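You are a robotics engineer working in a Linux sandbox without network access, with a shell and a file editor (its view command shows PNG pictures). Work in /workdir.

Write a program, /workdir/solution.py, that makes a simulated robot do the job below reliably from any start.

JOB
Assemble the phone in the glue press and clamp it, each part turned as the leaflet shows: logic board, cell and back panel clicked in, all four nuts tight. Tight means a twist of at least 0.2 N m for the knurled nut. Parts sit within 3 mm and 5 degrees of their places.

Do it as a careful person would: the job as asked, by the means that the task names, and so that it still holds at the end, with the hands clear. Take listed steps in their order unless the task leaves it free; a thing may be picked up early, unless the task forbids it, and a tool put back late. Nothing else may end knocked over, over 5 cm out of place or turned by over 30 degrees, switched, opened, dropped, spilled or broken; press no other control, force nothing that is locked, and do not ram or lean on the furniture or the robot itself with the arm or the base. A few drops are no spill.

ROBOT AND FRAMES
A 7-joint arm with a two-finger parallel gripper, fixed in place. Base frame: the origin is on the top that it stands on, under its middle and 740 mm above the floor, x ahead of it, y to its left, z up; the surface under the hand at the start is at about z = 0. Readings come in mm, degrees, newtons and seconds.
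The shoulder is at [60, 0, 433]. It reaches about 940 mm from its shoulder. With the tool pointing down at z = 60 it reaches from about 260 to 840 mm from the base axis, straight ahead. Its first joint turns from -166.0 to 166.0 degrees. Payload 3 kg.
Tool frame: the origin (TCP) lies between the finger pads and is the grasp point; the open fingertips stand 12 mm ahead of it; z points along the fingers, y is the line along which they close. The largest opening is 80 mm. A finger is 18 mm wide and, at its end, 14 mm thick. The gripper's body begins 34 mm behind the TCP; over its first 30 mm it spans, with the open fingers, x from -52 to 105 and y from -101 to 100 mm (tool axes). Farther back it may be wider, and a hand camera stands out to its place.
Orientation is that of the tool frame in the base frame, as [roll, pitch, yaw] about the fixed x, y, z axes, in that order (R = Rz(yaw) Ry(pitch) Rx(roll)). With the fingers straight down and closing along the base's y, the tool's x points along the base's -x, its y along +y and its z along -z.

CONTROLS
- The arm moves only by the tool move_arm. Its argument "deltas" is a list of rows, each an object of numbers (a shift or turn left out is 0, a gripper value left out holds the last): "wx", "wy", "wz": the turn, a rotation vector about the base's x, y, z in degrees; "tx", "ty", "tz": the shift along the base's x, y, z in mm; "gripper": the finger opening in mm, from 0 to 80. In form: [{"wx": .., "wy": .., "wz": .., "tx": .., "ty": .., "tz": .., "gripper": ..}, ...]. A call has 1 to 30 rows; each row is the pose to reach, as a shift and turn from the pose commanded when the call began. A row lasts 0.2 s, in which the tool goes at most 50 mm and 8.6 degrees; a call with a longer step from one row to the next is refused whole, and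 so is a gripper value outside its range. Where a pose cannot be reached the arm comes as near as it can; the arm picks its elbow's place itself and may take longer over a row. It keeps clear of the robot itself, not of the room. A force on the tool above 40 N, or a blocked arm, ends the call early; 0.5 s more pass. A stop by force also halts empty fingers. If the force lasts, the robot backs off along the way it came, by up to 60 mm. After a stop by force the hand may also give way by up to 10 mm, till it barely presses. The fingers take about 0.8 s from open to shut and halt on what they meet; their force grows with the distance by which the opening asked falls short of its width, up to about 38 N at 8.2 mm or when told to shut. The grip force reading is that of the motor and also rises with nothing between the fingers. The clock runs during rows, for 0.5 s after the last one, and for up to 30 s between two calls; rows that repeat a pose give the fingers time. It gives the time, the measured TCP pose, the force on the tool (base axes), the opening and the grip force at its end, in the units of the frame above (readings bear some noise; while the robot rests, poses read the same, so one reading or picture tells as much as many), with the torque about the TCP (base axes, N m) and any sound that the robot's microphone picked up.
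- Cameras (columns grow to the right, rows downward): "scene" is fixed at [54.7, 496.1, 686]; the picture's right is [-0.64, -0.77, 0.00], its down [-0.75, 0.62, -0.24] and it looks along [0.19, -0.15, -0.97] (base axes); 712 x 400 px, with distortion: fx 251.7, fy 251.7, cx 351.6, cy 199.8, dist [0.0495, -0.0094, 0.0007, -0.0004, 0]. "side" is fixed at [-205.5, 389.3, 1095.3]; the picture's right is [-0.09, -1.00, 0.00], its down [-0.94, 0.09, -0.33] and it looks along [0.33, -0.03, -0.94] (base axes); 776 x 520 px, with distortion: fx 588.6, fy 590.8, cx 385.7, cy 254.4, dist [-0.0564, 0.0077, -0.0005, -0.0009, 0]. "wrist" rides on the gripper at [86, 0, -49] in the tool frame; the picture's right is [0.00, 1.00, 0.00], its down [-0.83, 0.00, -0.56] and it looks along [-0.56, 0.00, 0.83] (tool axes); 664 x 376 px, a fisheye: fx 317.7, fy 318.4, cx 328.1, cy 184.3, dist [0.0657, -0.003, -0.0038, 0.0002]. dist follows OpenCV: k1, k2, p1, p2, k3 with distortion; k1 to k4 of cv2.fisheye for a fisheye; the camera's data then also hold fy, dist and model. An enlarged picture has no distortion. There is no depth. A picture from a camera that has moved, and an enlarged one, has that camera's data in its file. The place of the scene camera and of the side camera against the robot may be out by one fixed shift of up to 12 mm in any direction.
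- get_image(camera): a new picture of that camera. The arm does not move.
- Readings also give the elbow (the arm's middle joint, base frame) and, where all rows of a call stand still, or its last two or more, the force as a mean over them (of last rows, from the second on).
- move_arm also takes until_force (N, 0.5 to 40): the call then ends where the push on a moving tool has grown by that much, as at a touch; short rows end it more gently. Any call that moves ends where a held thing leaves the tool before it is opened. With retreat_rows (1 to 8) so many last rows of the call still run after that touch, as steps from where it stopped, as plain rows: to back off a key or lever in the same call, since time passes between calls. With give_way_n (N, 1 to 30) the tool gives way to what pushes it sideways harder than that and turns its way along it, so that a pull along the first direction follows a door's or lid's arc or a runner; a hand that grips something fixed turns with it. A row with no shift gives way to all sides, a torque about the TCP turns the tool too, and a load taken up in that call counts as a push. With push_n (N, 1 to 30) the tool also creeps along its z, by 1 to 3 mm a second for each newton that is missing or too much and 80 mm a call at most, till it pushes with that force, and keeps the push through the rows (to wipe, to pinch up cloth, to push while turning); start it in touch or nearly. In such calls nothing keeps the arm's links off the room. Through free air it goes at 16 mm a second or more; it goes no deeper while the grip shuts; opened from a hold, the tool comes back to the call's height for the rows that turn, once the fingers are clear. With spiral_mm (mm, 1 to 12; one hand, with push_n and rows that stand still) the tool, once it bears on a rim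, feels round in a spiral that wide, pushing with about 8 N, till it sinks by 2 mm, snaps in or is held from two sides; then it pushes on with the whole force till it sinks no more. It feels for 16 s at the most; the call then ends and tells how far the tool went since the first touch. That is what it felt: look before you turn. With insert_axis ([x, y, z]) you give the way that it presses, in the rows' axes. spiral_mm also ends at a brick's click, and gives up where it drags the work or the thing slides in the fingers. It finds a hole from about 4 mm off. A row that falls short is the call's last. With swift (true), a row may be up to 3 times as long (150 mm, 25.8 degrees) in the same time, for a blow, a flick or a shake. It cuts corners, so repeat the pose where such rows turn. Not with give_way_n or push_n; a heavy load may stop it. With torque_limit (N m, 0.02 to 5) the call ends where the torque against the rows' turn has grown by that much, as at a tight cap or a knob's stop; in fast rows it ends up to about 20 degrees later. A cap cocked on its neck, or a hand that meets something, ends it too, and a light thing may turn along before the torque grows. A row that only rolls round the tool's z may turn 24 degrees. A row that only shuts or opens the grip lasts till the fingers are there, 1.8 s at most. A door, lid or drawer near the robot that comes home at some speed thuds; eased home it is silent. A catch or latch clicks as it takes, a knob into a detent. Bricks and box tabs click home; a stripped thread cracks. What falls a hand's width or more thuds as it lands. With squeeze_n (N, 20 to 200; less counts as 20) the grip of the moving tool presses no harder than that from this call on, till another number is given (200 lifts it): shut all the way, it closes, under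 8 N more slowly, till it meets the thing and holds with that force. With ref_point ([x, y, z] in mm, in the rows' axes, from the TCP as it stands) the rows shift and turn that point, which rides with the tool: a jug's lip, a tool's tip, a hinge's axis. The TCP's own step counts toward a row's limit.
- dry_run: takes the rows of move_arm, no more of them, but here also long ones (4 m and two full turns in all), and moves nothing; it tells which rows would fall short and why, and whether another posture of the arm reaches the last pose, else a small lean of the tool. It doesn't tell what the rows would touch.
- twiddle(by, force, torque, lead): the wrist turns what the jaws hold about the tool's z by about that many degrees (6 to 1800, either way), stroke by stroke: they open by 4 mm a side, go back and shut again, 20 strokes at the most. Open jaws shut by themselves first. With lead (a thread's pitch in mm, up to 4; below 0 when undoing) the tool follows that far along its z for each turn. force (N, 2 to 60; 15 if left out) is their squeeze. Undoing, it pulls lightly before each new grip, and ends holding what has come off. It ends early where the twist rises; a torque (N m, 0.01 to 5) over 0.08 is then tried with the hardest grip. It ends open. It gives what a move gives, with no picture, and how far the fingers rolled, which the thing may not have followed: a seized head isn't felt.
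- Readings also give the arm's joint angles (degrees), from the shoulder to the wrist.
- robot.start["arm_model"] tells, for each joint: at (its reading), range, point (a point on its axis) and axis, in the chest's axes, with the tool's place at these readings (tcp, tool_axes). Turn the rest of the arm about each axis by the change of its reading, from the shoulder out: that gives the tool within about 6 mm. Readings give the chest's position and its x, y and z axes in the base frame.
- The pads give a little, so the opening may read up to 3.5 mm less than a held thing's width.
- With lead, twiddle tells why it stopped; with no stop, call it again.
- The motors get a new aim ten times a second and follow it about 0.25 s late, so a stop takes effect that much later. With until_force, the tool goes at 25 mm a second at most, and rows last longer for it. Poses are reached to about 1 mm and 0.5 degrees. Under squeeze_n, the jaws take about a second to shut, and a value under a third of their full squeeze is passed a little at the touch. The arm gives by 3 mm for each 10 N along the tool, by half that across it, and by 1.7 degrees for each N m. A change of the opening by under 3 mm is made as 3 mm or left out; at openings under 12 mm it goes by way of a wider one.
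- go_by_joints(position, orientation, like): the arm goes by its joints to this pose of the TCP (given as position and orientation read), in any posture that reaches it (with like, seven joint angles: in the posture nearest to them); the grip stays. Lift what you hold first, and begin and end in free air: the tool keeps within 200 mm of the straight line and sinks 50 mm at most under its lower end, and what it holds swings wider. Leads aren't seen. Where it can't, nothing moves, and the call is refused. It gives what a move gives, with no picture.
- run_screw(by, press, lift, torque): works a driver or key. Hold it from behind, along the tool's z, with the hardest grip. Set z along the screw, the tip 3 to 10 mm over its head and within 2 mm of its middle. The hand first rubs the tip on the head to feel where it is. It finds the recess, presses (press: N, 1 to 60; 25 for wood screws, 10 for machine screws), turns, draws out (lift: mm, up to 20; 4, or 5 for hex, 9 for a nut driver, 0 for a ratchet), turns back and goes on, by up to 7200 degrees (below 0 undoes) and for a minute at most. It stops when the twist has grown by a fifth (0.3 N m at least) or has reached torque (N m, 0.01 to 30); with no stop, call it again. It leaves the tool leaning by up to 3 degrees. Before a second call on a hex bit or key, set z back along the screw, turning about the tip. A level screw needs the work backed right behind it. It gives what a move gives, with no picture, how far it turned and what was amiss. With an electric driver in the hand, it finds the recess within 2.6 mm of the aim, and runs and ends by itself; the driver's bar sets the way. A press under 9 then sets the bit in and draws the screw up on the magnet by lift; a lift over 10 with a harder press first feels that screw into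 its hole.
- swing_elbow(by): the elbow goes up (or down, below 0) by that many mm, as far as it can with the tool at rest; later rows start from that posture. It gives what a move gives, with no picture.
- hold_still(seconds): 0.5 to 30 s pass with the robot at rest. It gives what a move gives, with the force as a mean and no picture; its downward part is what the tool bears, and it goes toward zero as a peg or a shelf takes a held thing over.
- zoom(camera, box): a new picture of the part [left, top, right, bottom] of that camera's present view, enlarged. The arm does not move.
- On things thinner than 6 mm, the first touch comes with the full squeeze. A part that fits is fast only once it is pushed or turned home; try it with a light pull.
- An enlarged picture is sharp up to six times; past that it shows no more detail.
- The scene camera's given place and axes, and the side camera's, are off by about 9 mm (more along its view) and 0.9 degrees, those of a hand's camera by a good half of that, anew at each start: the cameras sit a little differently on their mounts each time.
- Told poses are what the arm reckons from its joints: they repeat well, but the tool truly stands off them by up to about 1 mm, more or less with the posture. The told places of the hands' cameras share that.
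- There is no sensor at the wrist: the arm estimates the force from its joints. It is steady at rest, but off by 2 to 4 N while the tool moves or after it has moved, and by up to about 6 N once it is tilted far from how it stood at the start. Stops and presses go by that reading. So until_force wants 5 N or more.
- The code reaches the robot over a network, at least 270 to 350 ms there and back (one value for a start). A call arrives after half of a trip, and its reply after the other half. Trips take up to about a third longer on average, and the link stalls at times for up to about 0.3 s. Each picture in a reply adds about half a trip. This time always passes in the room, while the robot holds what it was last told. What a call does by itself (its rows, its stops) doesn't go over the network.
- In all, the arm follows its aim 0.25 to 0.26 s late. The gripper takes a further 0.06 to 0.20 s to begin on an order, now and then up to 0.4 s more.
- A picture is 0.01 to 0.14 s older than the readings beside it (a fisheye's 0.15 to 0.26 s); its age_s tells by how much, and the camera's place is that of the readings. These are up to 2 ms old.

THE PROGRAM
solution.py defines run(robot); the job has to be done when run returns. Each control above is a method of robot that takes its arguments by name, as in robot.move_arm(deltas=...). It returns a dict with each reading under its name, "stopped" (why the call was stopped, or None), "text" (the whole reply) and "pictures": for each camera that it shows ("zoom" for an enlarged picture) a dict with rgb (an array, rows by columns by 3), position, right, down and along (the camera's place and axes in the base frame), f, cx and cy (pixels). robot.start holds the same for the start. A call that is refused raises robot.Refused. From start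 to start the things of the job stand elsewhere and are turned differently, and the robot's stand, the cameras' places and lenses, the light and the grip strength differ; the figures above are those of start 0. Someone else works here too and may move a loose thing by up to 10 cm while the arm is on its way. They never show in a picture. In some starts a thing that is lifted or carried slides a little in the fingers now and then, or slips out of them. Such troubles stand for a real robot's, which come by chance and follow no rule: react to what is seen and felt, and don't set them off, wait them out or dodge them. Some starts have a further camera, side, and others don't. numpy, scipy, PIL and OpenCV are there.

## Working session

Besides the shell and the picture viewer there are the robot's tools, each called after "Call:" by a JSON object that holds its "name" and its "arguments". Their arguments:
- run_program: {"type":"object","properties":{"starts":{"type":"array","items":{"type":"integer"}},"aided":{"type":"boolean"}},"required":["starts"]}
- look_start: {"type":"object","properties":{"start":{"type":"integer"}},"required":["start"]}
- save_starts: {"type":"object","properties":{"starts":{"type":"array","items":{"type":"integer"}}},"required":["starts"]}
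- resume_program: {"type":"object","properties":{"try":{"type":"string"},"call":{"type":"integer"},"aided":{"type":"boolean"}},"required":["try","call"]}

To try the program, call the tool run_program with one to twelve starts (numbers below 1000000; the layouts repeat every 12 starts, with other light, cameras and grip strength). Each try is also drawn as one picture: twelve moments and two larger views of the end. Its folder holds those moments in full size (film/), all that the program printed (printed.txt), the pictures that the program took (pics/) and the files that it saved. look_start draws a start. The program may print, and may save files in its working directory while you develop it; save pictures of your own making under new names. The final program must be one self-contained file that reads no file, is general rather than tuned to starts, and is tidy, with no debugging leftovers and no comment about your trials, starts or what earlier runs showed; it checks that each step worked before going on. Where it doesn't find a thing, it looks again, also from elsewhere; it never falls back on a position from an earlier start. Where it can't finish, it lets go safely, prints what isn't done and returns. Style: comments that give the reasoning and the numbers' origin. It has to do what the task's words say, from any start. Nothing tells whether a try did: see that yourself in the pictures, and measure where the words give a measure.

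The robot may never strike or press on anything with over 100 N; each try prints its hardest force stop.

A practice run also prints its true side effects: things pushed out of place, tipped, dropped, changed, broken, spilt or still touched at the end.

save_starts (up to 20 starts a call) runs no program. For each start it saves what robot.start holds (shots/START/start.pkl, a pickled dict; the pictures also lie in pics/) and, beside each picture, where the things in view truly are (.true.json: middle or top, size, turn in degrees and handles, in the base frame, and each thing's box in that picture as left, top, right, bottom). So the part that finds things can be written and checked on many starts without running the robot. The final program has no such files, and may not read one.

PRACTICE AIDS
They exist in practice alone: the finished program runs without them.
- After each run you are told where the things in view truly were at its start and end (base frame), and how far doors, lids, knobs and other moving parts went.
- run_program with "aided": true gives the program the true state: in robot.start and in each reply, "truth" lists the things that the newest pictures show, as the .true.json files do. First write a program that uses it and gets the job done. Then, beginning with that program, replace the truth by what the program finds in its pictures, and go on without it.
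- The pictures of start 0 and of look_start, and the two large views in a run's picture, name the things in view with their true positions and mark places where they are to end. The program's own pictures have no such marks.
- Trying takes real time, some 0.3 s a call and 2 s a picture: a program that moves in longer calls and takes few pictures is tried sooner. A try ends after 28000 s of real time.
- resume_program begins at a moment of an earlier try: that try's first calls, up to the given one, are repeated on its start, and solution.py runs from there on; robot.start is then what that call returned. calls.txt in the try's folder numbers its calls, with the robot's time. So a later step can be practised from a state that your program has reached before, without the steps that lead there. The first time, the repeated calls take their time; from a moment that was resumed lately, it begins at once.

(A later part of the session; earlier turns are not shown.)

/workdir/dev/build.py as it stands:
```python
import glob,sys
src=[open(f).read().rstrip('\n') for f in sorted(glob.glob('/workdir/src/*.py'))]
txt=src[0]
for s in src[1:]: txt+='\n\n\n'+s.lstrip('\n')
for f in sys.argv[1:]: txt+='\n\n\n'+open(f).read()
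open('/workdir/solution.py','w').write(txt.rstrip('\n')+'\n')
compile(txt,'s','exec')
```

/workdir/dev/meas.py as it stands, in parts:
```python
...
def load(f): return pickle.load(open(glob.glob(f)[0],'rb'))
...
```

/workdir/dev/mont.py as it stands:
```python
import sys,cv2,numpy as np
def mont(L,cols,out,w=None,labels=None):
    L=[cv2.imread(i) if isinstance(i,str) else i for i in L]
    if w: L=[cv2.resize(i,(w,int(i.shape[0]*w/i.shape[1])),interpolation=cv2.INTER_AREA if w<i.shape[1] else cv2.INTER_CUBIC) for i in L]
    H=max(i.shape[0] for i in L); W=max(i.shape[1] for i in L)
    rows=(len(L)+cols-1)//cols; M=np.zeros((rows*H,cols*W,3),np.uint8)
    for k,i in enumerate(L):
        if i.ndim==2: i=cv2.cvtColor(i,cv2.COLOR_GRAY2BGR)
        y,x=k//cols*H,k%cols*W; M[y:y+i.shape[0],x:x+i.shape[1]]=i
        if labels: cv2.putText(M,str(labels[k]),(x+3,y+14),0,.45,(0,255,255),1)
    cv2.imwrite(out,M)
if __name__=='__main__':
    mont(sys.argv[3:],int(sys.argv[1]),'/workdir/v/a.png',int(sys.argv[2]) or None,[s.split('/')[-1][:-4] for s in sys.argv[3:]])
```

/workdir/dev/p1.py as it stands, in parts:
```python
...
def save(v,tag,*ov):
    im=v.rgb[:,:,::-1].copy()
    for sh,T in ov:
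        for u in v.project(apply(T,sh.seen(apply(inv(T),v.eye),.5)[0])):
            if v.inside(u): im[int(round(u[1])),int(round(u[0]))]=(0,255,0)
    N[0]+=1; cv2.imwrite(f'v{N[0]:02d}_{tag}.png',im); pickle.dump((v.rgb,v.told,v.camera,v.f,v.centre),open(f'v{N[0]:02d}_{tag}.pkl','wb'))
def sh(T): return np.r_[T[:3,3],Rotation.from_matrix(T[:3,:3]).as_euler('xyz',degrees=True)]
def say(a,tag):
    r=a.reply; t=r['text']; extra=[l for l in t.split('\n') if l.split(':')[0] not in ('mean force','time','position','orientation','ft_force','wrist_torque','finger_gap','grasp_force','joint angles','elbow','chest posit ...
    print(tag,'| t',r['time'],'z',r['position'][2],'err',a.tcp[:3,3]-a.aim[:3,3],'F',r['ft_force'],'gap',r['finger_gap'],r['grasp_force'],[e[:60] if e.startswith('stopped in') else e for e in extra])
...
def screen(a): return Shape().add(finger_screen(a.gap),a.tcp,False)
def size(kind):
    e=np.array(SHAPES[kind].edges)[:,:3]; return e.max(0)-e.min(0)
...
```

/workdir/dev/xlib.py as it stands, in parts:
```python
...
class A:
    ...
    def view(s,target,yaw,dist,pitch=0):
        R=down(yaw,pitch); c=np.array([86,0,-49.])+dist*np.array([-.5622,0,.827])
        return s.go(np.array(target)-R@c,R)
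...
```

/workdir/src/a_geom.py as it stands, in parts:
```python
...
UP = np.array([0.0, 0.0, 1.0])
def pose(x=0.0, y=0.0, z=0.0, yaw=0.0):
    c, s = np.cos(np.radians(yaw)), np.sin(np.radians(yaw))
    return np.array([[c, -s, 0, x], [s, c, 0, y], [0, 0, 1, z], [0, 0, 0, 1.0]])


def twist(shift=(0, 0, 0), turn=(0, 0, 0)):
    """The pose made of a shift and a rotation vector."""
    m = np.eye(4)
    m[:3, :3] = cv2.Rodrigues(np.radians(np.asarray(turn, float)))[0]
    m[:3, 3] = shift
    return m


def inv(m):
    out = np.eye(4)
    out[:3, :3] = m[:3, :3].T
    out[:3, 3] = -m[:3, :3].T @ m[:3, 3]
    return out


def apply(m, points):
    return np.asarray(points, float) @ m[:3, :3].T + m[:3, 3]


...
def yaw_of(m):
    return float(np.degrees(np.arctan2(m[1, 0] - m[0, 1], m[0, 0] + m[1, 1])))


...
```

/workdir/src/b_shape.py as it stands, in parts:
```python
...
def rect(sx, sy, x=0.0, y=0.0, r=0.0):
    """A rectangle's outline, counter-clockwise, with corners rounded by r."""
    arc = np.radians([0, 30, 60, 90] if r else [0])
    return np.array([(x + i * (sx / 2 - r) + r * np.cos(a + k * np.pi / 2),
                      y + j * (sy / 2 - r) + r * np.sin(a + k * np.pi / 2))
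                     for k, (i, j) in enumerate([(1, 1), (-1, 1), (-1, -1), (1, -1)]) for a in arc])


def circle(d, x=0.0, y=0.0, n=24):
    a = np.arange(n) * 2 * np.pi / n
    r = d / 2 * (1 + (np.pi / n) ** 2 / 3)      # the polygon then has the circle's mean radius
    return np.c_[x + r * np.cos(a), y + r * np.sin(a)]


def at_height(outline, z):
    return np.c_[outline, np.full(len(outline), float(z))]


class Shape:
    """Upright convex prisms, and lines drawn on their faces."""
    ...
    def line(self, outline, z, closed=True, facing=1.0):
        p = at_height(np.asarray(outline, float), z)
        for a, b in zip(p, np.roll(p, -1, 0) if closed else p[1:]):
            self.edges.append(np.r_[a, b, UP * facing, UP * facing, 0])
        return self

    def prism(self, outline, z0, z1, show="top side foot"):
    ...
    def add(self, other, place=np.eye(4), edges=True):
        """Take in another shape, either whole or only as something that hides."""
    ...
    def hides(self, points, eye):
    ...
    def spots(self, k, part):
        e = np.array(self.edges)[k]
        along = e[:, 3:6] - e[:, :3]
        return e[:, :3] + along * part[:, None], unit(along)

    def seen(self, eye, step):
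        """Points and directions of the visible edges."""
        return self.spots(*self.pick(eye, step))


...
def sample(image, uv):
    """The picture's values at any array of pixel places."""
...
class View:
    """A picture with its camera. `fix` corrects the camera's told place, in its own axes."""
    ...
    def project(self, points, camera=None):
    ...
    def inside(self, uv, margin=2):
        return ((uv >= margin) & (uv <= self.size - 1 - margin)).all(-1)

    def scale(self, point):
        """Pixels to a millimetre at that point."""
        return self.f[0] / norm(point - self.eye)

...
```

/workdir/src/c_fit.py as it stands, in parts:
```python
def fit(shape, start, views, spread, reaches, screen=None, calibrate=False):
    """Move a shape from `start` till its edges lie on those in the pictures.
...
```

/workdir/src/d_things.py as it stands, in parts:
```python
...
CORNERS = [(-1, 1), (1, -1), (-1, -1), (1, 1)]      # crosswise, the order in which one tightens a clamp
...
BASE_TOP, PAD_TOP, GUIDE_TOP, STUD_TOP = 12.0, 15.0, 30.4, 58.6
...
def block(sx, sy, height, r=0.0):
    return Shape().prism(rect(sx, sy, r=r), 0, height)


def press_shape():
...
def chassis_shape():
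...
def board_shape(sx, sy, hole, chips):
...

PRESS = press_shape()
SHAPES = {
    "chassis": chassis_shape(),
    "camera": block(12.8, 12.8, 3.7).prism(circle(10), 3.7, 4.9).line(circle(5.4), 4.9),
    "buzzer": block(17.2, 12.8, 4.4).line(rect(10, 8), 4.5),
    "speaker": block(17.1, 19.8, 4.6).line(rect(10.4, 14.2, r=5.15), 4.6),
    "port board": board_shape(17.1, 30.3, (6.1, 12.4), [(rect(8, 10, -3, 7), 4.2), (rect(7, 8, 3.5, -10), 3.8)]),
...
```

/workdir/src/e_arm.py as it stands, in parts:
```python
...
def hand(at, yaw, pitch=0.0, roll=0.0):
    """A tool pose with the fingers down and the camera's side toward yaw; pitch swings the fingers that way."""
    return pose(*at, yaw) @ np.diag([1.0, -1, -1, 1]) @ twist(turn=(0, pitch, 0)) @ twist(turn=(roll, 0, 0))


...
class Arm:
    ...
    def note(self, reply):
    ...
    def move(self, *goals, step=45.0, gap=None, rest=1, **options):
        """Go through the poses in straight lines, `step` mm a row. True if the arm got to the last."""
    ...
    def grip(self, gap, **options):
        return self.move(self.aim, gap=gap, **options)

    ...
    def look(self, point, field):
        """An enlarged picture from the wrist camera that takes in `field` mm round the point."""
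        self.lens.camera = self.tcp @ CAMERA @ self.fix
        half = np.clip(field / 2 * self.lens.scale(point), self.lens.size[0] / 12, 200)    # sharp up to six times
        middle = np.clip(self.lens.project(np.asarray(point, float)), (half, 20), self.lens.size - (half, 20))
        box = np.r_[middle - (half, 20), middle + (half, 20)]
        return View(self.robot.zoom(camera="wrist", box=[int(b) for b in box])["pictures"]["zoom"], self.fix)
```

View /workdir/v/a.png

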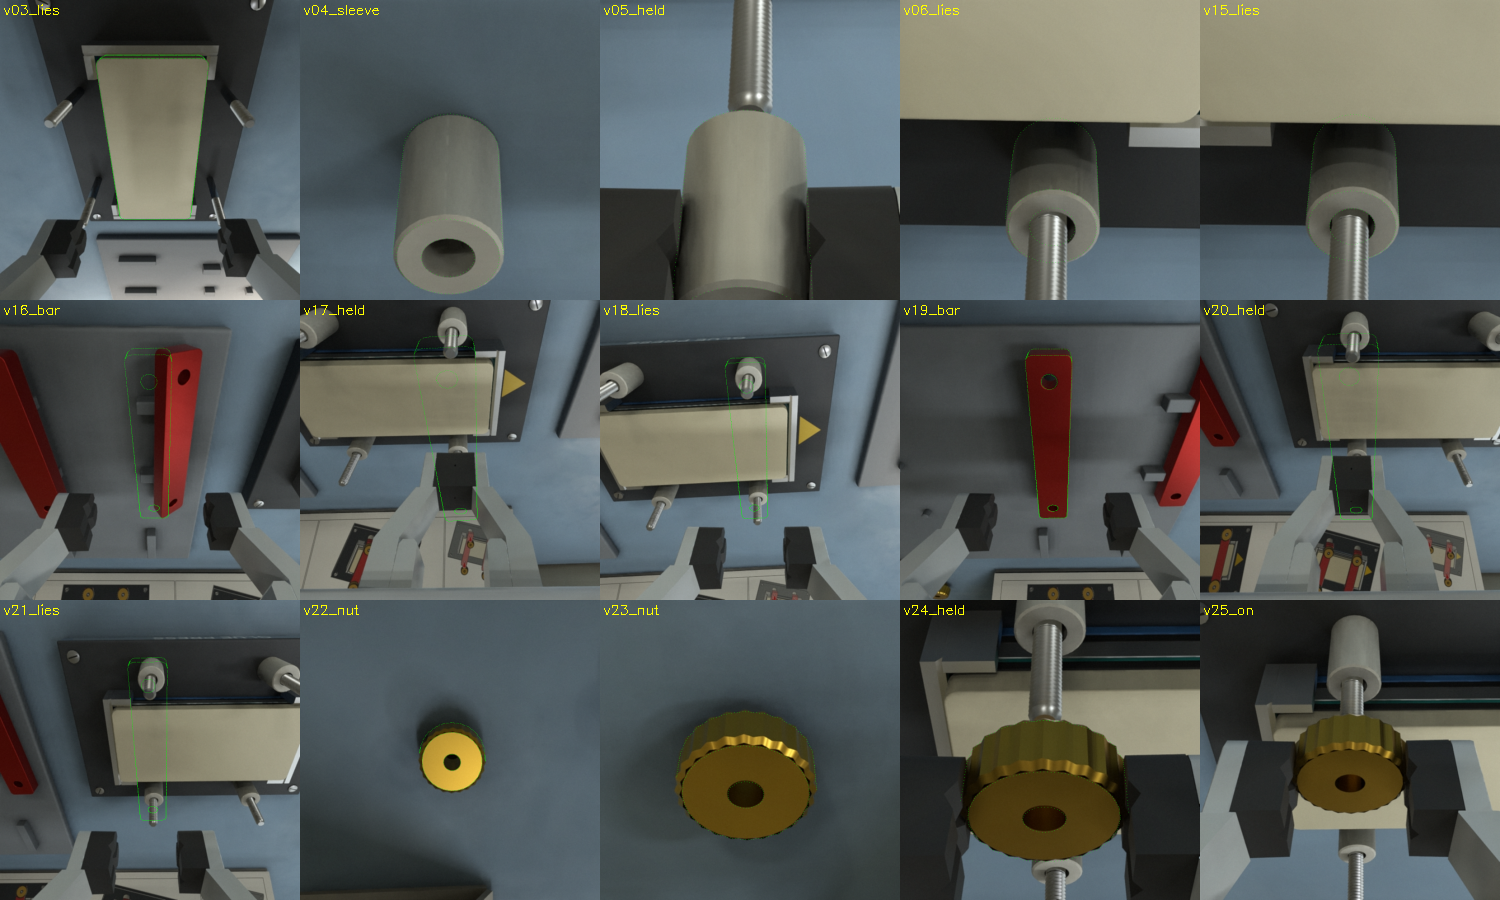

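```bash
cd /workdir; cat > dev/p3.py <<'E'
def run(robot):
    P,fix=pickle.load(open('/workdir/dev/cal.pkl','rb')); robot.start['pictures']=robot.get_image(camera='wrist')['pictures']
    a=Arm(robot); a.fix=fix; k='nut'
    def z():
        a.aim=a.tcp; v=a.look(a.tcp[:3,3],60); T,s=fit(SHAPES[k],pose(*apply(P,(38,-47,0))[:2],a.tcp[2,3]-18.4),[v],(.1,.1,3,.2,.2,.1),(3,2,1,.6),screen(a)); print('  nut',sh(T)[:3],round(s,2),a.joints,a.tcp[:2,3]); save(v,'n',(SHAPES[k],T))
    z()
    for by,lead,tq in [(360,1,.3),(720,1,.3),(1800,1,.3),(1800,1,.3),(1800,1,.3),(1800,1,.3)]:
        t=time.time(); a.note(robot.twiddle(by=by,lead=lead,torque=tq,force=20)); a.aim=a.tcp; say(a,f'tw {by} real {time.time()-t:.0f}'); z()
    print(a.reply.keys())
import time
E
python3 dev/build.py dev/p1.py dev/p3.py
```

```text
(no output)
```

Call:
{"name": "resume_program", "arguments": {"try": "012_start11", "call": 432, "aided": true}}

```text
start 11: the program ran to its end; ended at 1023 s after 14 calls; force stops 1, the hardest at 42 N; side effects: none; picture: runs/013_start11/film.png
truly, at the start (base frame, mm): phone chassis middle [608.0, 250.0, 20.0], turned -135.0 degrees; rear camera middle [530.0, 385.0, 18.0], turned -135.0 degrees; buzzer motor middle [488.0, 342.0, 18.0], turned -135.0 degrees; ringer speaker middle [569.0, 346.0, 18.0], turned -135.0 degrees; port board middle [530.0, 300.0, 18.0], turned -135.0 degrees; pressure plate middle [383.0, -114.0, 21.0], turned -135.0 degrees; clamp bar middle [324.0, 2.0, 21.0], turned -135.0 degrees; clamp bar middle [274.0, -48.0, 21.0], turned -135.0 degrees; stop sleeve middle [313.0, 144.0, 12.0], turned -78.0 degrees; stop sleeve middle [404.0, -166.0, 12.0], turned 12.0 degrees; stop sleeve middle [523.0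, 3.0, 12.0], turned 21.0 degrees; stop sleeve middle [315.0, 60.0, 20.0], turned -103.0 degrees; logic board middle [583.0, 431.0, 18.0], turned -135.0 degrees; pouch cell middle [643.0, 477.0, 18.0], turned -135.0 degrees; back panel middle [721.0, 363.0, 17.0], turned -135.0 degrees; knurled nut middle [276.0, -290.0, 8.0], turned -54.0 degrees
truly, at the end (base frame, mm): phone chassis middle [446.0, 120.0, 19.0], turned -135.0 degrees; pressure plate middle [445.0, 120.0, 30.0], turned -135.0 degrees; clamp bar middle [335.0, 14.0, 13.0], turned -134.0 degrees; clamp bar middle [274.0, -49.0, 21.0], turned -135.0 degrees; stop sleeve middle [507.0, 114.0, 24.0], turned -78.0 degrees; stop sleeve middle [440.0, 180.0, 24.0], turned 12.0 degrees; stop sleeve middle [452.0, 60.0, 24.0], turned 19.0 degrees; stop sleeve middle [386.0, 127.0, 24.0], turned -109.0 degrees; logic board middle [578.0, 437.0, 18.0], turned -142.0 degrees; back panel middle [446.0, 120.0, 24.0], turned -135.0 degrees; knurled nut middle [276.0, -290.0, 8.0], turned -54.0 degrees; knurled nut middle [38.0, -227.0, 7.0], turned 120.0 degrees; knurled nut middle [182.0, 143.0, 7.0], turned -8.0 degrees; knurled nut middle [386.0, 126.0, 52.0], turned -143.0 degrees; clamp parts board middle [280.0, -111.0, 8.0], turned -135.0 degrees; phone parts board middle [615.0, 357.0, 8.0], turned -135.0 degrees
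  nut [385.2  125.74  50.85] 0.87 [ 20.   30.5  10.5 154.1  46.9  -6.6  27.6] [385.  126.2]
tw 360 real 18 | t 692.1 z 68.7 err [0. 0. 0.] F [-1.3, -0.4, -0.2] gap 38.9 0.1 ['stops so far: 2, the hardest at 42 N', 'fingers rolled: 360.0', 'strokes: 4']
  nut [385.11 125.73  49.82] 0.84 [ 19.9  30.6  10.1 154.3  44.6  -6.6  29.8] [385.3 125.7]
tw 720 real 32 | t 743.8 z 67.2 err [0. 0. 0.] F [-1.8, 2.7, -1.8] gap 38.5 0.0 ['stops so far: 2, the hardest at 42 N', 'fingers rolled: 720.0', 'strokes: 6']
  nut [385.19 125.85  47.98] 0.8 [ 18.   30.8  11.4 154.   44.9  -5.9  29.5] [384.9 126.3]
tw 1800 real 46 | t 807.8 z 66.3 err [0. 0. 0.] F [-2.0, 1.6, -0.7] gap 38.5 0.1 ['stops so far: 2, the hardest at 42 N', 'fingers rolled: 1000.0', 'strokes: 7']
  nut [385.29 125.68  47.53] 0.13 [ 32.6  31.7   1.9 147.8  79.9   0.4 101.7] [384.5 125.2]
tw 1800 real 51 | t 878.3 z 66.2 err [0. 0. 0.] F [-1.1, 2.9, -2.0] gap 39.2 0.0 ['stops so far: 2, the hardest at 42 N', 'fingers rolled: 900.0', 'strokes: 6']
  nut [385.28 125.67  49.27] 0.18 [ 30.1  31.8   4.  147.6  80.7  -0.5  99.9] [384.8 125.3]
tw 1800 real 46 | t 950.3 z 66.5 err [0. 0. 0.] F [-2.0, 0.7, -2.3] gap 39.2 0.0 ['stops so far: 2, the hardest at 42 N', 'fingers rolled: 900.0', 'strokes: 6']
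  nut [385.24 125.7   49.64] 0.15 [ 29.   31.6   4.8 148.   78.7  -0.7 101.1] [384.6 125.2]
tw 1800 real 47 | t 1022.0 z 68.2 err [0. 0. 0.] F [-0.8, 2.8, -3.2] gap 38.9 0.1 ['stops so far: 2, the hardest at 42 N', 'fingers rolled: 900.0', 'strokes: 6']
  nut [385.18 125.73  50.5 ] 0.16 [ 30.1  31.2   3.8 148.3  78.3  -0.2 101.5] [384.9 124.8]
dict_keys(['stopped', 'text', 'time', 'position', 'orientation', 'ft_force', 'mean force', 'wrist_torque', 'finger_gap', 'grasp_force', 'joint angles', 'elbow', 'chest position', 'chest axes', 'stops so far', 'fingers rolled', 'strokes', 'truth', 'pictures'])
```

```bash
cd /workdir; sed "s/'stops so far[^']*'//; s/'stopped in row[^']*'/STOP/" runs/013_start11/printed.txt | head -8
```

```text
  nut [385.2  125.74  50.85] 0.87 [ 20.   30.5  10.5 154.1  46.9  -6.6  27.6] [385.  126.2]
tw 360 real 18 | t 692.1 z 68.7 err [0. 0. 0.] F [-1.3, -0.4, -0.2] gap 38.9 0.1 [, 'fingers rolled: 360.0', 'strokes: 4']
  nut [385.11 125.73  49.82] 0.84 [ 19.9  30.6  10.1 154.3  44.6  -6.6  29.8] [385.3 125.7]
tw 720 real 32 | t 743.8 z 67.2 err [0. 0. 0.] F [-1.8, 2.7, -1.8] gap 38.5 0.0 [, 'fingers rolled: 720.0', 'strokes: 6']
  nut [385.19 125.85  47.98] 0.8 [ 18.   30.8  11.4 154.   44.9  -5.9  29.5] [384.9 126.3]
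tw 1800 real 46 | t 807.8 z 66.3 err [0. 0. 0.] F [-2.0, 1.6, -0.7] gap 38.5 0.1 [, 'fingers rolled: 1000.0', 'strokes: 7']
  nut [385.29 125.68  47.53] 0.13 [ 32.6  31.7   1.9 147.8  79.9   0.4 101.7] [384.5 125.2]
tw 1800 real 51 | t 878.3 z 66.2 err [0. 0. 0.] F [-1.1, 2.9, -2.0] gap 39.2 0.0 [, 'fingers rolled: 900.0', 'strokes: 6']
```

```bash
cd /workdir/runs/013_start11; python3 ../../dev/mont.py 7 220 v*.png; ls film | head -30
```

```text
00_432s.png
01_454s.png
02_507s.png
03_535s.png
04_563s.png
05_594s.png
06_662s.png
07_744s.png
08_808s.png
09_878s.png
10_1022s.png
11_1023s.png
```

View /workdir/v/a.png

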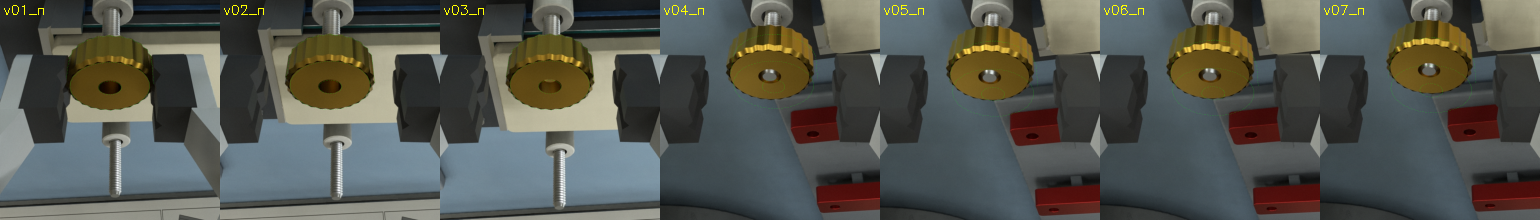

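```bash
cd /workdir; tail -3 runs/013_start11/calls.txt; cat > dev/p3.py <<'E'
def run(robot):
    P,fix=pickle.load(open('/workdir/dev/cal.pkl','rb')); robot.start['pictures']=robot.get_image(camera='wrist')['pictures']
    a=Arm(robot); a.fix=fix; k='nut'
    def tr(): return [(t['centre'],t['yaw']) for t in robot.get_image(camera='wrist')['truth'] if t['name']=='knurled nut' and t['centre'][2]>40]
    H=hand((385.2,125.7,63),yaw_of(a.tcp@np.diag([1,-1,-1,1]))+100); print(tr())
    for s in range(5):
        a.move(H,gap=33); a.grip(0); 
        for j in range(3):
            a.move(a.aim@twist(turn=(0,0,48)),rest=2,torque_limit=.35,push_n=2); print(s,a.reply['time'],a.reply['wrist_torque'],a.reply['ft_force'],a.tcp[2,3],a.joints[6],a.reply['stopped'],a.reply['text'].split('\n')[-1][:60]); 
            if a.reply['stopped']: break
        a.grip(33); print(tr())
E
python3 dev/build.py dev/p1.py dev/p3.py
```

```text
444 950.5 s zoom
445 1022.0 s twiddle
446 1022.2 s zoom
```

Call:
{"name": "resume_program", "arguments": {"try": "013_start11", "call": 438, "aided": true}}

```text
start 11: the program ran to its end; ended at 829 s after 37 calls; force stops 0; side effects: none; picture: runs/014_start11/film.png
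truly, at the start (base frame, mm): phone chassis middle [608.0, 250.0, 20.0], turned -135.0 degrees; rear camera middle [530.0, 385.0, 18.0], turned -135.0 degrees; buzzer motor middle [488.0, 342.0, 18.0], turned -135.0 degrees; ringer speaker middle [569.0, 346.0, 18.0], turned -135.0 degrees; port board middle [530.0, 300.0, 18.0], turned -135.0 degrees; pressure plate middle [383.0, -114.0, 21.0], turned -135.0 degrees; clamp bar middle [324.0, 2.0, 21.0], turned -135.0 degrees; clamp bar middle [274.0, -48.0, 21.0], turned -135.0 degrees; stop sleeve middle [313.0, 144.0, 12.0], turned -78.0 degrees; stop sleeve middle [404.0, -166.0, 12.0], turned 12.0 degrees; stop sleeve middle [523.0, 3.0, 12.0], turned 21.0 degrees; stop sleeve middle [315.0, 60.0, 20.0], turned -103.0 degrees; logic board middle [583.0, 431.0, 18.0], turned -135.0 degrees; pouch cell middle [643.0, 477.0, 18.0], turned -135.0 degrees; back panel middle [721.0, 363.0, 17.0], turned -135.0 degrees; knurled nut middle [276.0, -290.0, 8.0], turned -54.0 degrees
truly, at the end (base frame, mm): phone chassis middle [446.0, 120.0, 19.0], turned -135.0 degrees; pressure plate middle [445.0, 120.0, 30.0], turned -135.0 degrees; clamp bar middle [335.0, 14.0, 13.0], turned -134.0 degrees; clamp bar middle [274.0, -49.0, 21.0], turned -135.0 degrees; stop sleeve middle [507.0, 114.0, 24.0], turned -78.0 degrees; stop sleeve middle [440.0, 180.0, 24.0], turned 12.0 degrees; stop sleeve middle [452.0, 60.0, 24.0], turned 19.0 degrees; stop sleeve middle [386.0, 127.0, 24.0], turned -109.0 degrees; logic board middle [578.0, 437.0, 18.0], turned -142.0 degrees; back panel middle [446.0, 120.0, 24.0], turned -135.0 degrees; knurled nut middle [276.0, -290.0, 8.0], turned -54.0 degrees; knurled nut middle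 [38.0, -227.0, 7.0], turned 120.0 degrees; knurled nut middle [182.0, 143.0, 7.0], turned -8.0 degrees; knurled nut middle [386.0, 126.0, 53.0], turned -151.0 degrees; clamp parts board middle [280.0, -111.0, 8.0], turned -135.0 degrees; phone parts board middle [615.0, 357.0, 8.0], turned -135.0 degrees
[([386.0, 126.0, 55.0], -151.0)]
0 753.0 [-0.03, -0.01, -0.05] [-1.4, 0.1, 0.5] 62.5 -0.5 None stops so far: 2, the hardest at 42 N
0 755.6 [-0.06, 0.12, 0.04] [-0.1, 4.3, 2.2] 62.4 28.9 None stops so far: 2, the hardest at 42 N
0 758.2 [-0.09, 0.03, -0.04] [0.3, 4.2, 1.5] 62.3 58.2 None stops so far: 2, the hardest at 42 N
[([386.0, 126.0, 54.0], 65.0)]
1 771.2 [0.03, 0.0, -0.03] [-2.4, 0.1, 3.4] 61.5 1.0 None stops so far: 2, the hardest at 42 N
1 773.8 [-0.25, -0.29, -0.05] [-2.2, 6.3, 1.0] 61.4 30.5 None stops so far: 2, the hardest at 42 N
1 777.2 [0.1, 0.23, 0.03] [0.1, 3.3, 2.0] 61.3 59.5 None stops so far: 2, the hardest at 42 N
[([386.0, 126.0, 54.0], -78.0)]
2 788.8 [0.08, -0.06, -0.03] [-0.9, 2.1, -0.5] 60.2 2.0 None stops so far: 2, the hardest at 42 N
2 791.4 [0.14, 0.08, 0.02] [-0.4, 2.4, 1.7] 60.2 31.2 None stops so far: 2, the hardest at 42 N
2 794.0 [-0.13, 0.02, 0.1] [-0.6, 4.1, 2.0] 60.1 59.8 None stops so far: 2, the hardest at 42 N
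[([386.0, 126.0, 53.0], 137.0)]
3 805.2 [-0.03, -0.06, -0.03] [-2.8, 2.7, 2.6] 58.8 3.0 None stops so far: 2, the hardest at 42 N
3 807.8 [-0.04, 0.0, -0.04] [0.0, 4.2, 2.1] 58.7 32.3 None stops so far: 2, the hardest at 42 N
3 810.4 [-0.02, -0.12, -0.08] [0.6, 4.1, 3.3] 58.6 60.5 None stops so far: 2, the hardest at 42 N
[([386.0, 126.0, 53.0], -7.0)]
4 821.3 [0.13, -0.15, -0.01] [-1.4, 1.2, 2.3] 58.1 3.8 None stops so far: 2, the hardest at 42 N
4 823.9 [-0.19, 0.06, 0.01] [0.0, 4.5, 1.8] 57.9 33.0 None stops so far: 2, the hardest at 42 N
4 826.5 [-0.1, -0.18, 0.0] [-0.9, 5.0, 1.2] 57.8 61.2 None stops so far: 2, the hardest at 42 N
[([386.0, 126.0, 53.0], -151.0)]
```

```bash
cd /workdir; tail -1 runs/014_start11/calls.txt; sed -i 's/yaw_of(a.tcp@np.diag(\[1,-1,-1,1\]))+100/yaw_of(a.tcp@np.diag([1,-1,-1,1]))+144/; s/,push_n=2//; s/range(5)/range(6)/; s/a.reply\[.text.\].split(.\\n.)\[-1\]\[:60\]/a.reply.get("heard")/; s/for j in range(3)/for j in range(2)/; s/(0,0,48)/(0,0,72)/; s/125.7,63/125.7,62/' dev/p3.py; python3 dev/build.py dev/p1.py dev/p3.py
```

```text
475 828.6 s get_image
```

Call:
{"name": "resume_program", "arguments": {"try": "014_start11", "call": 474, "aided": true}}

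```text
start 11: the program ran to its end; ended at 896 s after 35 calls; force stops 0; side effects: none; picture: runs/015_start11/film.png
truly, at the start (base frame, mm): phone chassis middle [608.0, 250.0, 20.0], turned -135.0 degrees; rear camera middle [530.0, 385.0, 18.0], turned -135.0 degrees; buzzer motor middle [488.0, 342.0, 18.0], turned -135.0 degrees; ringer speaker middle [569.0, 346.0, 18.0], turned -135.0 degrees; port board middle [530.0, 300.0, 18.0], turned -135.0 degrees; pressure plate middle [383.0, -114.0, 21.0], turned -135.0 degrees; clamp bar middle [324.0, 2.0, 21.0], turned -135.0 degrees; clamp bar middle [274.0, -48.0, 21.0], turned -135.0 degrees; stop sleeve middle [313.0, 144.0, 12.0], turned -78.0 degrees; stop sleeve middle [404.0, -166.0, 12.0], turned 12.0 degrees; stop sleeve middle [523.0, 3.0, 12.0], turned 21.0 degrees; stop sleeve middle [315.0, 60.0, 20.0], turned -103.0 degrees; logic board middle [583.0, 431.0, 18.0], turned -135.0 degrees; pouch cell middle [643.0, 477.0, 18.0], turned -135.0 degrees; back panel middle [721.0, 363.0, 17.0], turned -135.0 degrees; knurled nut middle [276.0, -290.0, 8.0], turned -54.0 degrees
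truly, at the end (base frame, mm): phone chassis middle [446.0, 120.0, 19.0], turned -135.0 degrees; pressure plate middle [445.0, 120.0, 30.0], turned -135.0 degrees; clamp bar middle [335.0, 14.0, 13.0], turned -134.0 degrees; clamp bar middle [274.0, -49.0, 21.0], turned -135.0 degrees; stop sleeve middle [507.0, 114.0, 24.0], turned -78.0 degrees; stop sleeve middle [440.0, 180.0, 24.0], turned 12.0 degrees; stop sleeve middle [452.0, 60.0, 24.0], turned 19.0 degrees; stop sleeve middle [386.0, 127.0, 24.0], turned -109.0 degrees; logic board middle [578.0, 437.0, 18.0], turned -142.0 degrees; back panel middle [446.0, 120.0, 24.0], turned -135.0 degrees; knurled nut middle [276.0, -290.0, 8.0], turned -54.0 degrees; knurled nut middle [38.0, -227.0, 7.0], turned 120.0 degrees; knurled nut middle [182.0, 143.0, 7.0], turned -8.0 degrees; knurled nut middle [386.0, 126.0, 52.0], turned -150.0 degrees; clamp parts board middle [280.0, -111.0, 8.0], turned -135.0 degrees; phone parts board middle [615.0, 357.0, 8.0], turned -135.0 degrees
[([386.0, 126.0, 53.0], -151.0)]
0 838.7 [-0.18, -0.07, 0.12] [-3.3, 7.8, -3.3] 61.2 19.3 None None
0 841.7 [0.1, -0.07, 0.1] [0.9, 8.5, -0.9] 61.0 61.9 None None
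[([386.0, 126.0, 52.0], 66.0)]
1 853.3 [0.2, -0.16, -0.08] [-3.6, 7.6, -2.2] 60.7 19.6 None None
1 856.7 [0.02, -0.07, 0.06] [-0.5, 10.0, -1.6] 60.8 62.4 None None
[([386.0, 126.0, 52.0], -77.0)]
2 868.9 [-0.12, -0.1, 0.19] [-2.6, 5.3, -1.6] 60.5 19.9 None None
2 872.9 [-0.02, -0.15, 0.16] [-0.2, 1.3, -2.5] 61.6 62.6 None None
[([386.0, 126.0, 52.0], -150.0)]
3 882.3 [-0.04, -0.08, -0.06] [-2.0, 2.3, -1.7] 61.3 -17.2 stopped in row 4: the torque grew by the amount asked; the commanded pose is now the measured one None
[([386.0, 126.0, 52.0], -150.0)]
4 888.5 [0.1, 0.03, 0.08] [-0.1, 0.1, -2.6] 61.7 -15.8 stopped in row 4: the torque grew by the amount asked; the commanded pose is now the measured one None
[([386.0, 126.0, 52.0], -150.0)]
5 894.4 [0.05, 0.1, -0.01] [-0.8, 0.6, 0.6] 61.6 -18.4 stopped in row 3: the torque grew by the amount asked; the commanded pose is now the measured one None
[([386.0, 126.0, 52.0], -150.0)]
```

```bash
cd /workdir
python3 - <<'E'
s=open('/workdir/src/d_things.py').read()
s=s[:s.index('PRESS = press_shape()')]
s+='''class Kind:
    """What is known of a kind of thing.

    paint: patches (outline, colour) of its top, the most telling one first.
    period: the turn after which it looks the same again; 0 for a round thing.
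    bite: how far below its top the fingertips take it.
    """

    def __init__(self, name, shape, paint, period, bite=0.0, count=1):
        self.name, self.shape, self.paint = name, shape, paint
        self.period, self.bite, self.count = period, bite, count
        corners = np.array(shape.edges)[:, :6].reshape(-1, 3)
        self.size = np.r_[2 * corners[:, :2].max(0), corners[:, 2].max()]
        self.radius = np.hypot(*corners[:, :2].T).max()
        self.top = self.size[2]
        outline = rect(*self.size[:2]) if period else circle(self.size[0], n=12)
        self.hull = Shape().prism(outline, 0, self.top)


# Colours as the wrist camera shows them in plain light; only hue and saturation are used.
GREY, BLUE, GREEN, TEAL = (128, 128, 128), (45, 90, 160), (20, 110, 50), (15, 130, 125)
RED, ORANGE, YELLOW, BEIGE = (180, 30, 25), (220, 115, 30), (170, 130, 30), (190, 180, 145)

PRESS = Kind("press", press_shape(), [(rect(110, 44), BLUE), (rect(5, 8, -77), YELLOW), (rect(12, 90, 81), GREY)], 360)
PRESS.top = PAD_TOP - 1         # it is known by its base and pad, not by its studs
CHASSIS = Kind("chassis", chassis_shape(), [(rect(50, 8, 8), ORANGE), (rect(50, 12, 8, 17), GREY),
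                                            (rect(50, 12, 8, -17), GREY)], 360, 5)
CAMERA = Kind("camera", block(12.8, 12.8, 3.7).prism(circle(10), 3.7, 4.9).line(circle(5.4), 4.9),
              [(rect(1.5, 1.5, 4.9 * i, 4.9 * j), YELLOW) for i, j in CORNERS] + [(rect(6, 6), GREY)], 90, 3)
BUZZER = Kind("buzzer", block(17.2, 12.8, 4.4).line(rect(10, 8), 4.5), [(rect(15, 11), GREY)], 180, 2.5)
SPEAKER = Kind("speaker", block(17.1, 19.8, 4.6).line(rect(10.4, 14.2, r=5.15), 4.6),
               [(rect(1.5, 17, 7 * i), RED) for i in (1, -1)] + [(rect(6, 8), GREY)], 180, 3)
PORT = Kind("port board", board_shape(17.1, 30.3, (6.1, 12.4), [(rect(8, 10, -3, 7), 4.2), (rect(7, 8, 3.5, -10), 3.8)]),
            [(rect(5, 14, 5, 3), BLUE), (rect(5, 10, -4.5, -5), BLUE), (rect(5, 7, -3, 7), GREY),
             (rect(4, 5, 3.5, -10), GREY)], 360, 3)
LOGIC = Kind("logic board",
             board_shape(32.8, 37.3, (14, 16), [(rect(15.2, 24, -7.2, -4), 4), (rect(8.6, 20, 9.6, 6), 4.35)]),
             [(rect(12, 6, -4, 14), GREEN), (rect(8, 8, 7, -11), GREEN), (rect(12, 20, -7.2, -4), GREY),
              (rect(5, 16, 9.6, 6), ORANGE)], 360, 3)
CELL = Kind("cell", block(63.4, 52.8, 4.5).line([(-25.4, -26.4), (-25.4, 26.4)], 4.5, False),
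            [(rect(3, 46, -28.5), YELLOW), (rect(50, 46, 3), GREY)], 360, 2.7)
PANEL = Kind("back panel", block(124, 58, 1.5, 4).line(circle(13, -53.3, 20), 1.5).line(circle(9.5, -53.3, 20), 1.5),
             [(rect(86, 50), TEAL), (rect(5, 5, 53.3, -20), TEAL), (rect(5, 5, -53.3, 20), GREY)], 360, 4)
PLATE = Kind("pressure plate", Shape().prism(rect(123, 57, r=4), 0, 3, "foot").prism(rect(123, 57, r=4), 3, 10),
             [(rect(112, 48), BEIGE)], 180, 7)
SLEEVE = Kind("sleeve", Shape().prism(circle(15), 0, 22.5, "side foot").line(circle(14), 23).line(circle(7.2), 23),
              [(rect(9, 9), GREY)], 0, 10, 4)
BAR = Kind("bar", block(20, 118, 10, 3).line(circle(7.2, 0, 47), 10).line(circle(7.2, 0, -47), 10),
           [(rect(14, 80), RED)], 180, 6.5, 2)
NUT = Kind("nut", Shape().prism(circle(14), 0, 5, "side foot").prism(circle(25.5), 5, 12, "side foot")
           .line(circle(22.9), 13).line(circle(6.5), 13),
           [(rect(4, 12, 7 * i), YELLOW) for i in (1, -1)], 0, 4, 4)
KINDS = [CHASSIS, CAMERA, BUZZER, SPEAKER, PORT, LOGIC, CELL, PANEL, PLATE, SLEEVE, BAR, NUT]
'''
open('/workdir/src/d_things.py','w').write(s)
s=open('/workdir/src/e_arm.py').read().replace('CAMERA','MOUNT'); open('/workdir/src/e_arm.py','w').write(s)
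E
cat > src/f_find.py <<'E'
# ----------------------------------------------------------------------------
# Searching a picture for a kind of thing.
# ----------------------------------------------------------------------------


def chroma(rgb):
    """Colours as complex numbers: the angle is the hue, the size the saturation."""
    r, g, b = np.moveaxis(np.asarray(rgb, np.float32), -1, 0)
    return (r - (g + b) / 2 + 0.866j * (g - b)) / (r + g + b + 40)


def likeness(seen, colour):
    """How well chromas fit a paint, 0 to 1. Glare pales a colour, and a cast shifts it by up to 0.05."""
    want = complex(chroma(colour))
    if abs(want) < 0.01:
        return np.exp(-np.abs(seen / 0.12) ** 2)
    turned = seen * abs(want) / want
    pale = np.maximum(0.55 * abs(want) - turned.real, 0) / (0.03 + 0.12 * abs(want))
    loud = np.maximum(turned.real - 2 * abs(want), 0) / 0.05
    return np.exp(-pale ** 2 - loud ** 2 - (turned.imag / (0.05 + 0.3 * np.abs(turned.real))) ** 2)


def patch_points(outline):
    low, high = outline.min(0), outline.max(0)
    return np.stack(np.meshgrid(*np.linspace(low, high, 6).T), -1).reshape(-1, 2)


def paint_match(kind, place, view, screen=None):
    """How well the picture shows the thing's colours where it is thought to be; None if it can't tell."""
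    marks = []
    for outline, colour in kind.paint:
        points = apply(place, at_height(patch_points(outline), kind.top - 0.5))
        uv = view.project(points)
        keep = view.inside(uv) if screen is None else view.inside(uv) & ~screen.hides(points, view.eye)
        if keep.sum() > 8:
            marks.append(likeness(chroma(sample(view.rgb, uv[keep])), colour).mean())
    return float(np.exp(np.log(np.array(marks) + 0.05).mean()) / 1.05) if marks else None


def edge_field(tones):
    """Per pixel, the edge's doubled direction as a vector whose length nears 1 for a clear edge."""
    gx, gy = (cv2.Sobel(tones, cv2.CV_32F, *order) / 8 for order in ((1, 0), (0, 1)))
    strength = (gx * gx + gy * gy).sum(2) + 0.02 ** 2
    return np.dstack([(gx * gx - gy * gy).sum(2) / strength, 2 * (gx * gy).sum(2) / strength])


def search(kind, view, middle, extent, level, most=4):
    """Likely poses of an upright thing that stands at about that level, in a square round the middle.

    The picture is redrawn as seen from above, in the plane of the thing's top, and matched with the
    thing's edges and main colour at every turn.
    """
    cell = np.clip(kind.radius / 26, 0.7, 2.5)      # mm to a pixel: each thing is drawn at about one size
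    ticks = np.arange(-extent / 2, extent / 2, cell)
    height = level + kind.top
    grid = np.dstack(np.meshgrid(middle[0] + ticks, middle[1] + ticks, [height]))
    uv = view.project(grid)
    shown = view.inside(uv)
    if not shown.any():
        return []
    rows, columns = np.flatnonzero(shown.any(1)), np.flatnonzero(shown.any(0))
    crop = np.s_[rows[0]:rows[-1] + 1, columns[0]:columns[-1] + 1]
    grid, uv, shown = grid[crop], uv[crop], shown[crop]
    blur = round(max(0.6, 0.5 * cell * view.scale(grid[shown].mean(0))), 1)
    tones = cv2.GaussianBlur(sample(view.tones(blur), uv), (0, 0), 0.5)
    field = cv2.split(cv2.GaussianBlur(edge_field(tones), (0, 0), 0.7) * shown[..., None])
    colour = kind.paint[0][1]
    coloured = (likeness(chroma(np.exp(tones) - 40), colour) * shown).astype(np.float32)
    points, along = kind.shape.seen(UP * 1e5, cell / 2)
    flat = np.abs(points[:, 2] - kind.top) < (5.5 if kind is CHASSIS else 3)
    edges, normals = points[flat, :2] @ (1, 1j), -(along[flat, :2] @ (1, 1j)) ** 2
    patches = np.vstack([patch_points(outline) for outline, c in kind.paint if c == colour]) @ (1, 1j)
    half = int(kind.radius / cell) + 2

    def gather(image, spots, weights):
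        kernel = np.zeros((2 * half + 1,) * 2, np.float32)
        np.add.at(kernel, (np.rint(spots.imag / cell).astype(int) + half,
                           np.rint(spots.real / cell).astype(int) + half), weights / len(spots))
        return cv2.filter2D(image, -1, kernel, borderType=cv2.BORDER_CONSTANT)

    best, best_yaw = np.zeros(shown.shape), np.zeros(shown.shape)
    for yaw in np.arange(0, kind.period or 1, min(10, 130 / half)):      # the rim moves by 2.3 pixels a step
        turn = np.exp(1j * np.radians(yaw))
        wanted = normals * turn ** 2
        score = gather(field[0], edges * turn, wanted.real) + gather(field[1], edges * turn, wanted.imag)
        score *= 0.1 + gather(coloured, patches * turn, np.ones(len(patches)))
        best_yaw[score > best] = yaw
        best = np.maximum(best, score)
    found = []
    for _ in range(most):
        row, column = np.unravel_index(best.argmax(), best.shape)
        if best[row, column] < 0.12:
            break
        found.append((best[row, column], pose(*grid[row, column, :2], level, best_yaw[row, column])))
        cv2.circle(best, (int(column), int(row)), int(0.6 * min(kind.size[:2]) / cell), 0, -1)
    return found
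E
cat > dev/lib.py <<'E'
import sys,pickle,glob,time,json
sys.path.insert(0,'/workdir/dev')
for _f in sorted(glob.glob('/workdir/src/*.py')): exec(compile(open(_f).read(),_f,'exec'))
from mont import mont
np.set_printoptions(precision=2,suppress=True,linewidth=170)
def load(f): return pickle.load(open(sorted(glob.glob(f))[-1],'rb'))
def sh(T): return np.r_[T[:3,3],Rotation.from_matrix(T[:3,:3]).as_euler('xyz',degrees=True)]
def over(v,*ov,im=None,col=(0,255,0),step=.5):
    im=v.rgb[:,:,::-1].copy() if im is None else im
    for s,T in ov:
        uv=v.project(apply(T,s.seen(apply(inv(T),v.eye),step)[0])); uv=np.rint(uv[v.inside(uv)]).astype(int); im[uv[:,1],uv[:,0]]=col
    return im
TN={'chassis':'phone chassis','camera':'rear camera','buzzer':'buzzer motor','speaker':'ringer speaker','port board':'port board','logic board':'logic board','cell':'pouch cell','back panel':'back panel','pressure plate':'pressure plate','bar':'clamp bar','sleeve':'stop sleeve','nut':'knurled nut'}
def truth(layout,kind):
    out={}
    for f in glob.glob(f'/workdir/shots/{layout%12}/pics/*.true.json'):
        for t in json.load(open(f))['things']:
            if t['name']==TN[kind.name]: out[tuple(t['centre'])]=pose(*t['centre'][:2],t['foot_top_z'][0],t['yaw'])
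    return [out[k] for k in sorted(out)]
E
cat > dev/t1.py <<'E'
exec(open('/workdir/dev/lib.py').read())
for s in range(12):
    st=load(f'shots/{s}/start.pkl'); t=time.time()
    for n,p in st['pictures'].items():
        v=View(p); F=search(PRESS,v,(300,0),1500,0,3)
        print(s,n,' | '.join(f'{c:.2f} {sh(T)[[0,1,5]].round().astype(int)} {paint_match(PRESS,T,v):.2f}' for c,T in F))
    print(round(time.time()-t,1))
E
python3 dev/t1.py
```

```text
0 scene 0.77 [230 410 -89] 0.99
0 wrist 
0 side 0.79 [240 408 -89] 0.98
34.3
1 scene 0.68 [ 442  118 -136] 0.93
1 wrist 0.63 [450 115  44] 0.32
1 side 0.79 [ 435  115 -136] 0.92
31.4
2 scene 0.76 [ 455 -218  180] 0.96
2 wrist 0.31 [ 448 -238  180] 0.92
2 side 0.80 [ 462 -250  180] 0.97
28.6
3 scene 0.61 [445 130  44] 0.34
3 wrist 0.67 [ 442  132 -136] 0.95
3 side 0.83 [ 440  112 -136] 0.97
31.3
4 scene 0.68 [ 395 -222  180] 0.37
4 wrist 0.50 [ 398 -230  180] 0.84
4 side 0.79 [ 400 -230  180] 0.98
23.7
5 scene 0.64 [435 128  44] 0.35
5 wrist 0.66 [ 455  120 -136] 0.96
5 side 0.65 [ 442  110 -136] 0.97
28.5
6 scene 0.55 [458 102  44] 0.34
6 wrist 0.58 [ 445  122 -133] 0.93
6 side 0.81 [ 450  115 -136] 0.96
26.5
7 scene 0.72 [ 250 -198  -92] 0.36 | 0.13 [ 252 -120  -92] 0.22
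7 wrist 0.63 [ 235 -202  -89] 0.41 | 0.13 [990 282  30] 0.29
7 side 0.54 [ 235 -190  -89] 0.34 | 0.17 [ 232 -112  -89] 0.22
19.1
8 scene 0.65 [225 -88  91] 0.37
8 wrist 0.36 [820  85  69] 0.35
8 side 0.77 [240 -90 -89] 0.88
21.8
9 scene 0.76 [ 460 -230  180] 0.98
9 wrist 0.64 [ 450 -240  180] 0.80
9 side 0.83 [ 445 -230  180] 0.98
18.2
10 scene 0.58 [ 440 -225  180] 0.93
10 wrist 0.64 [ 452 -225  180] 0.36
10 side 0.84 [ 458 -232  180] 0.98
13.1
11 scene 0.59 [458 128  44] 0.34
11 wrist 0.47 [ 450  115 -136] 0.97
11 side 0.79 [ 458  118 -136] 0.96
18.1
```

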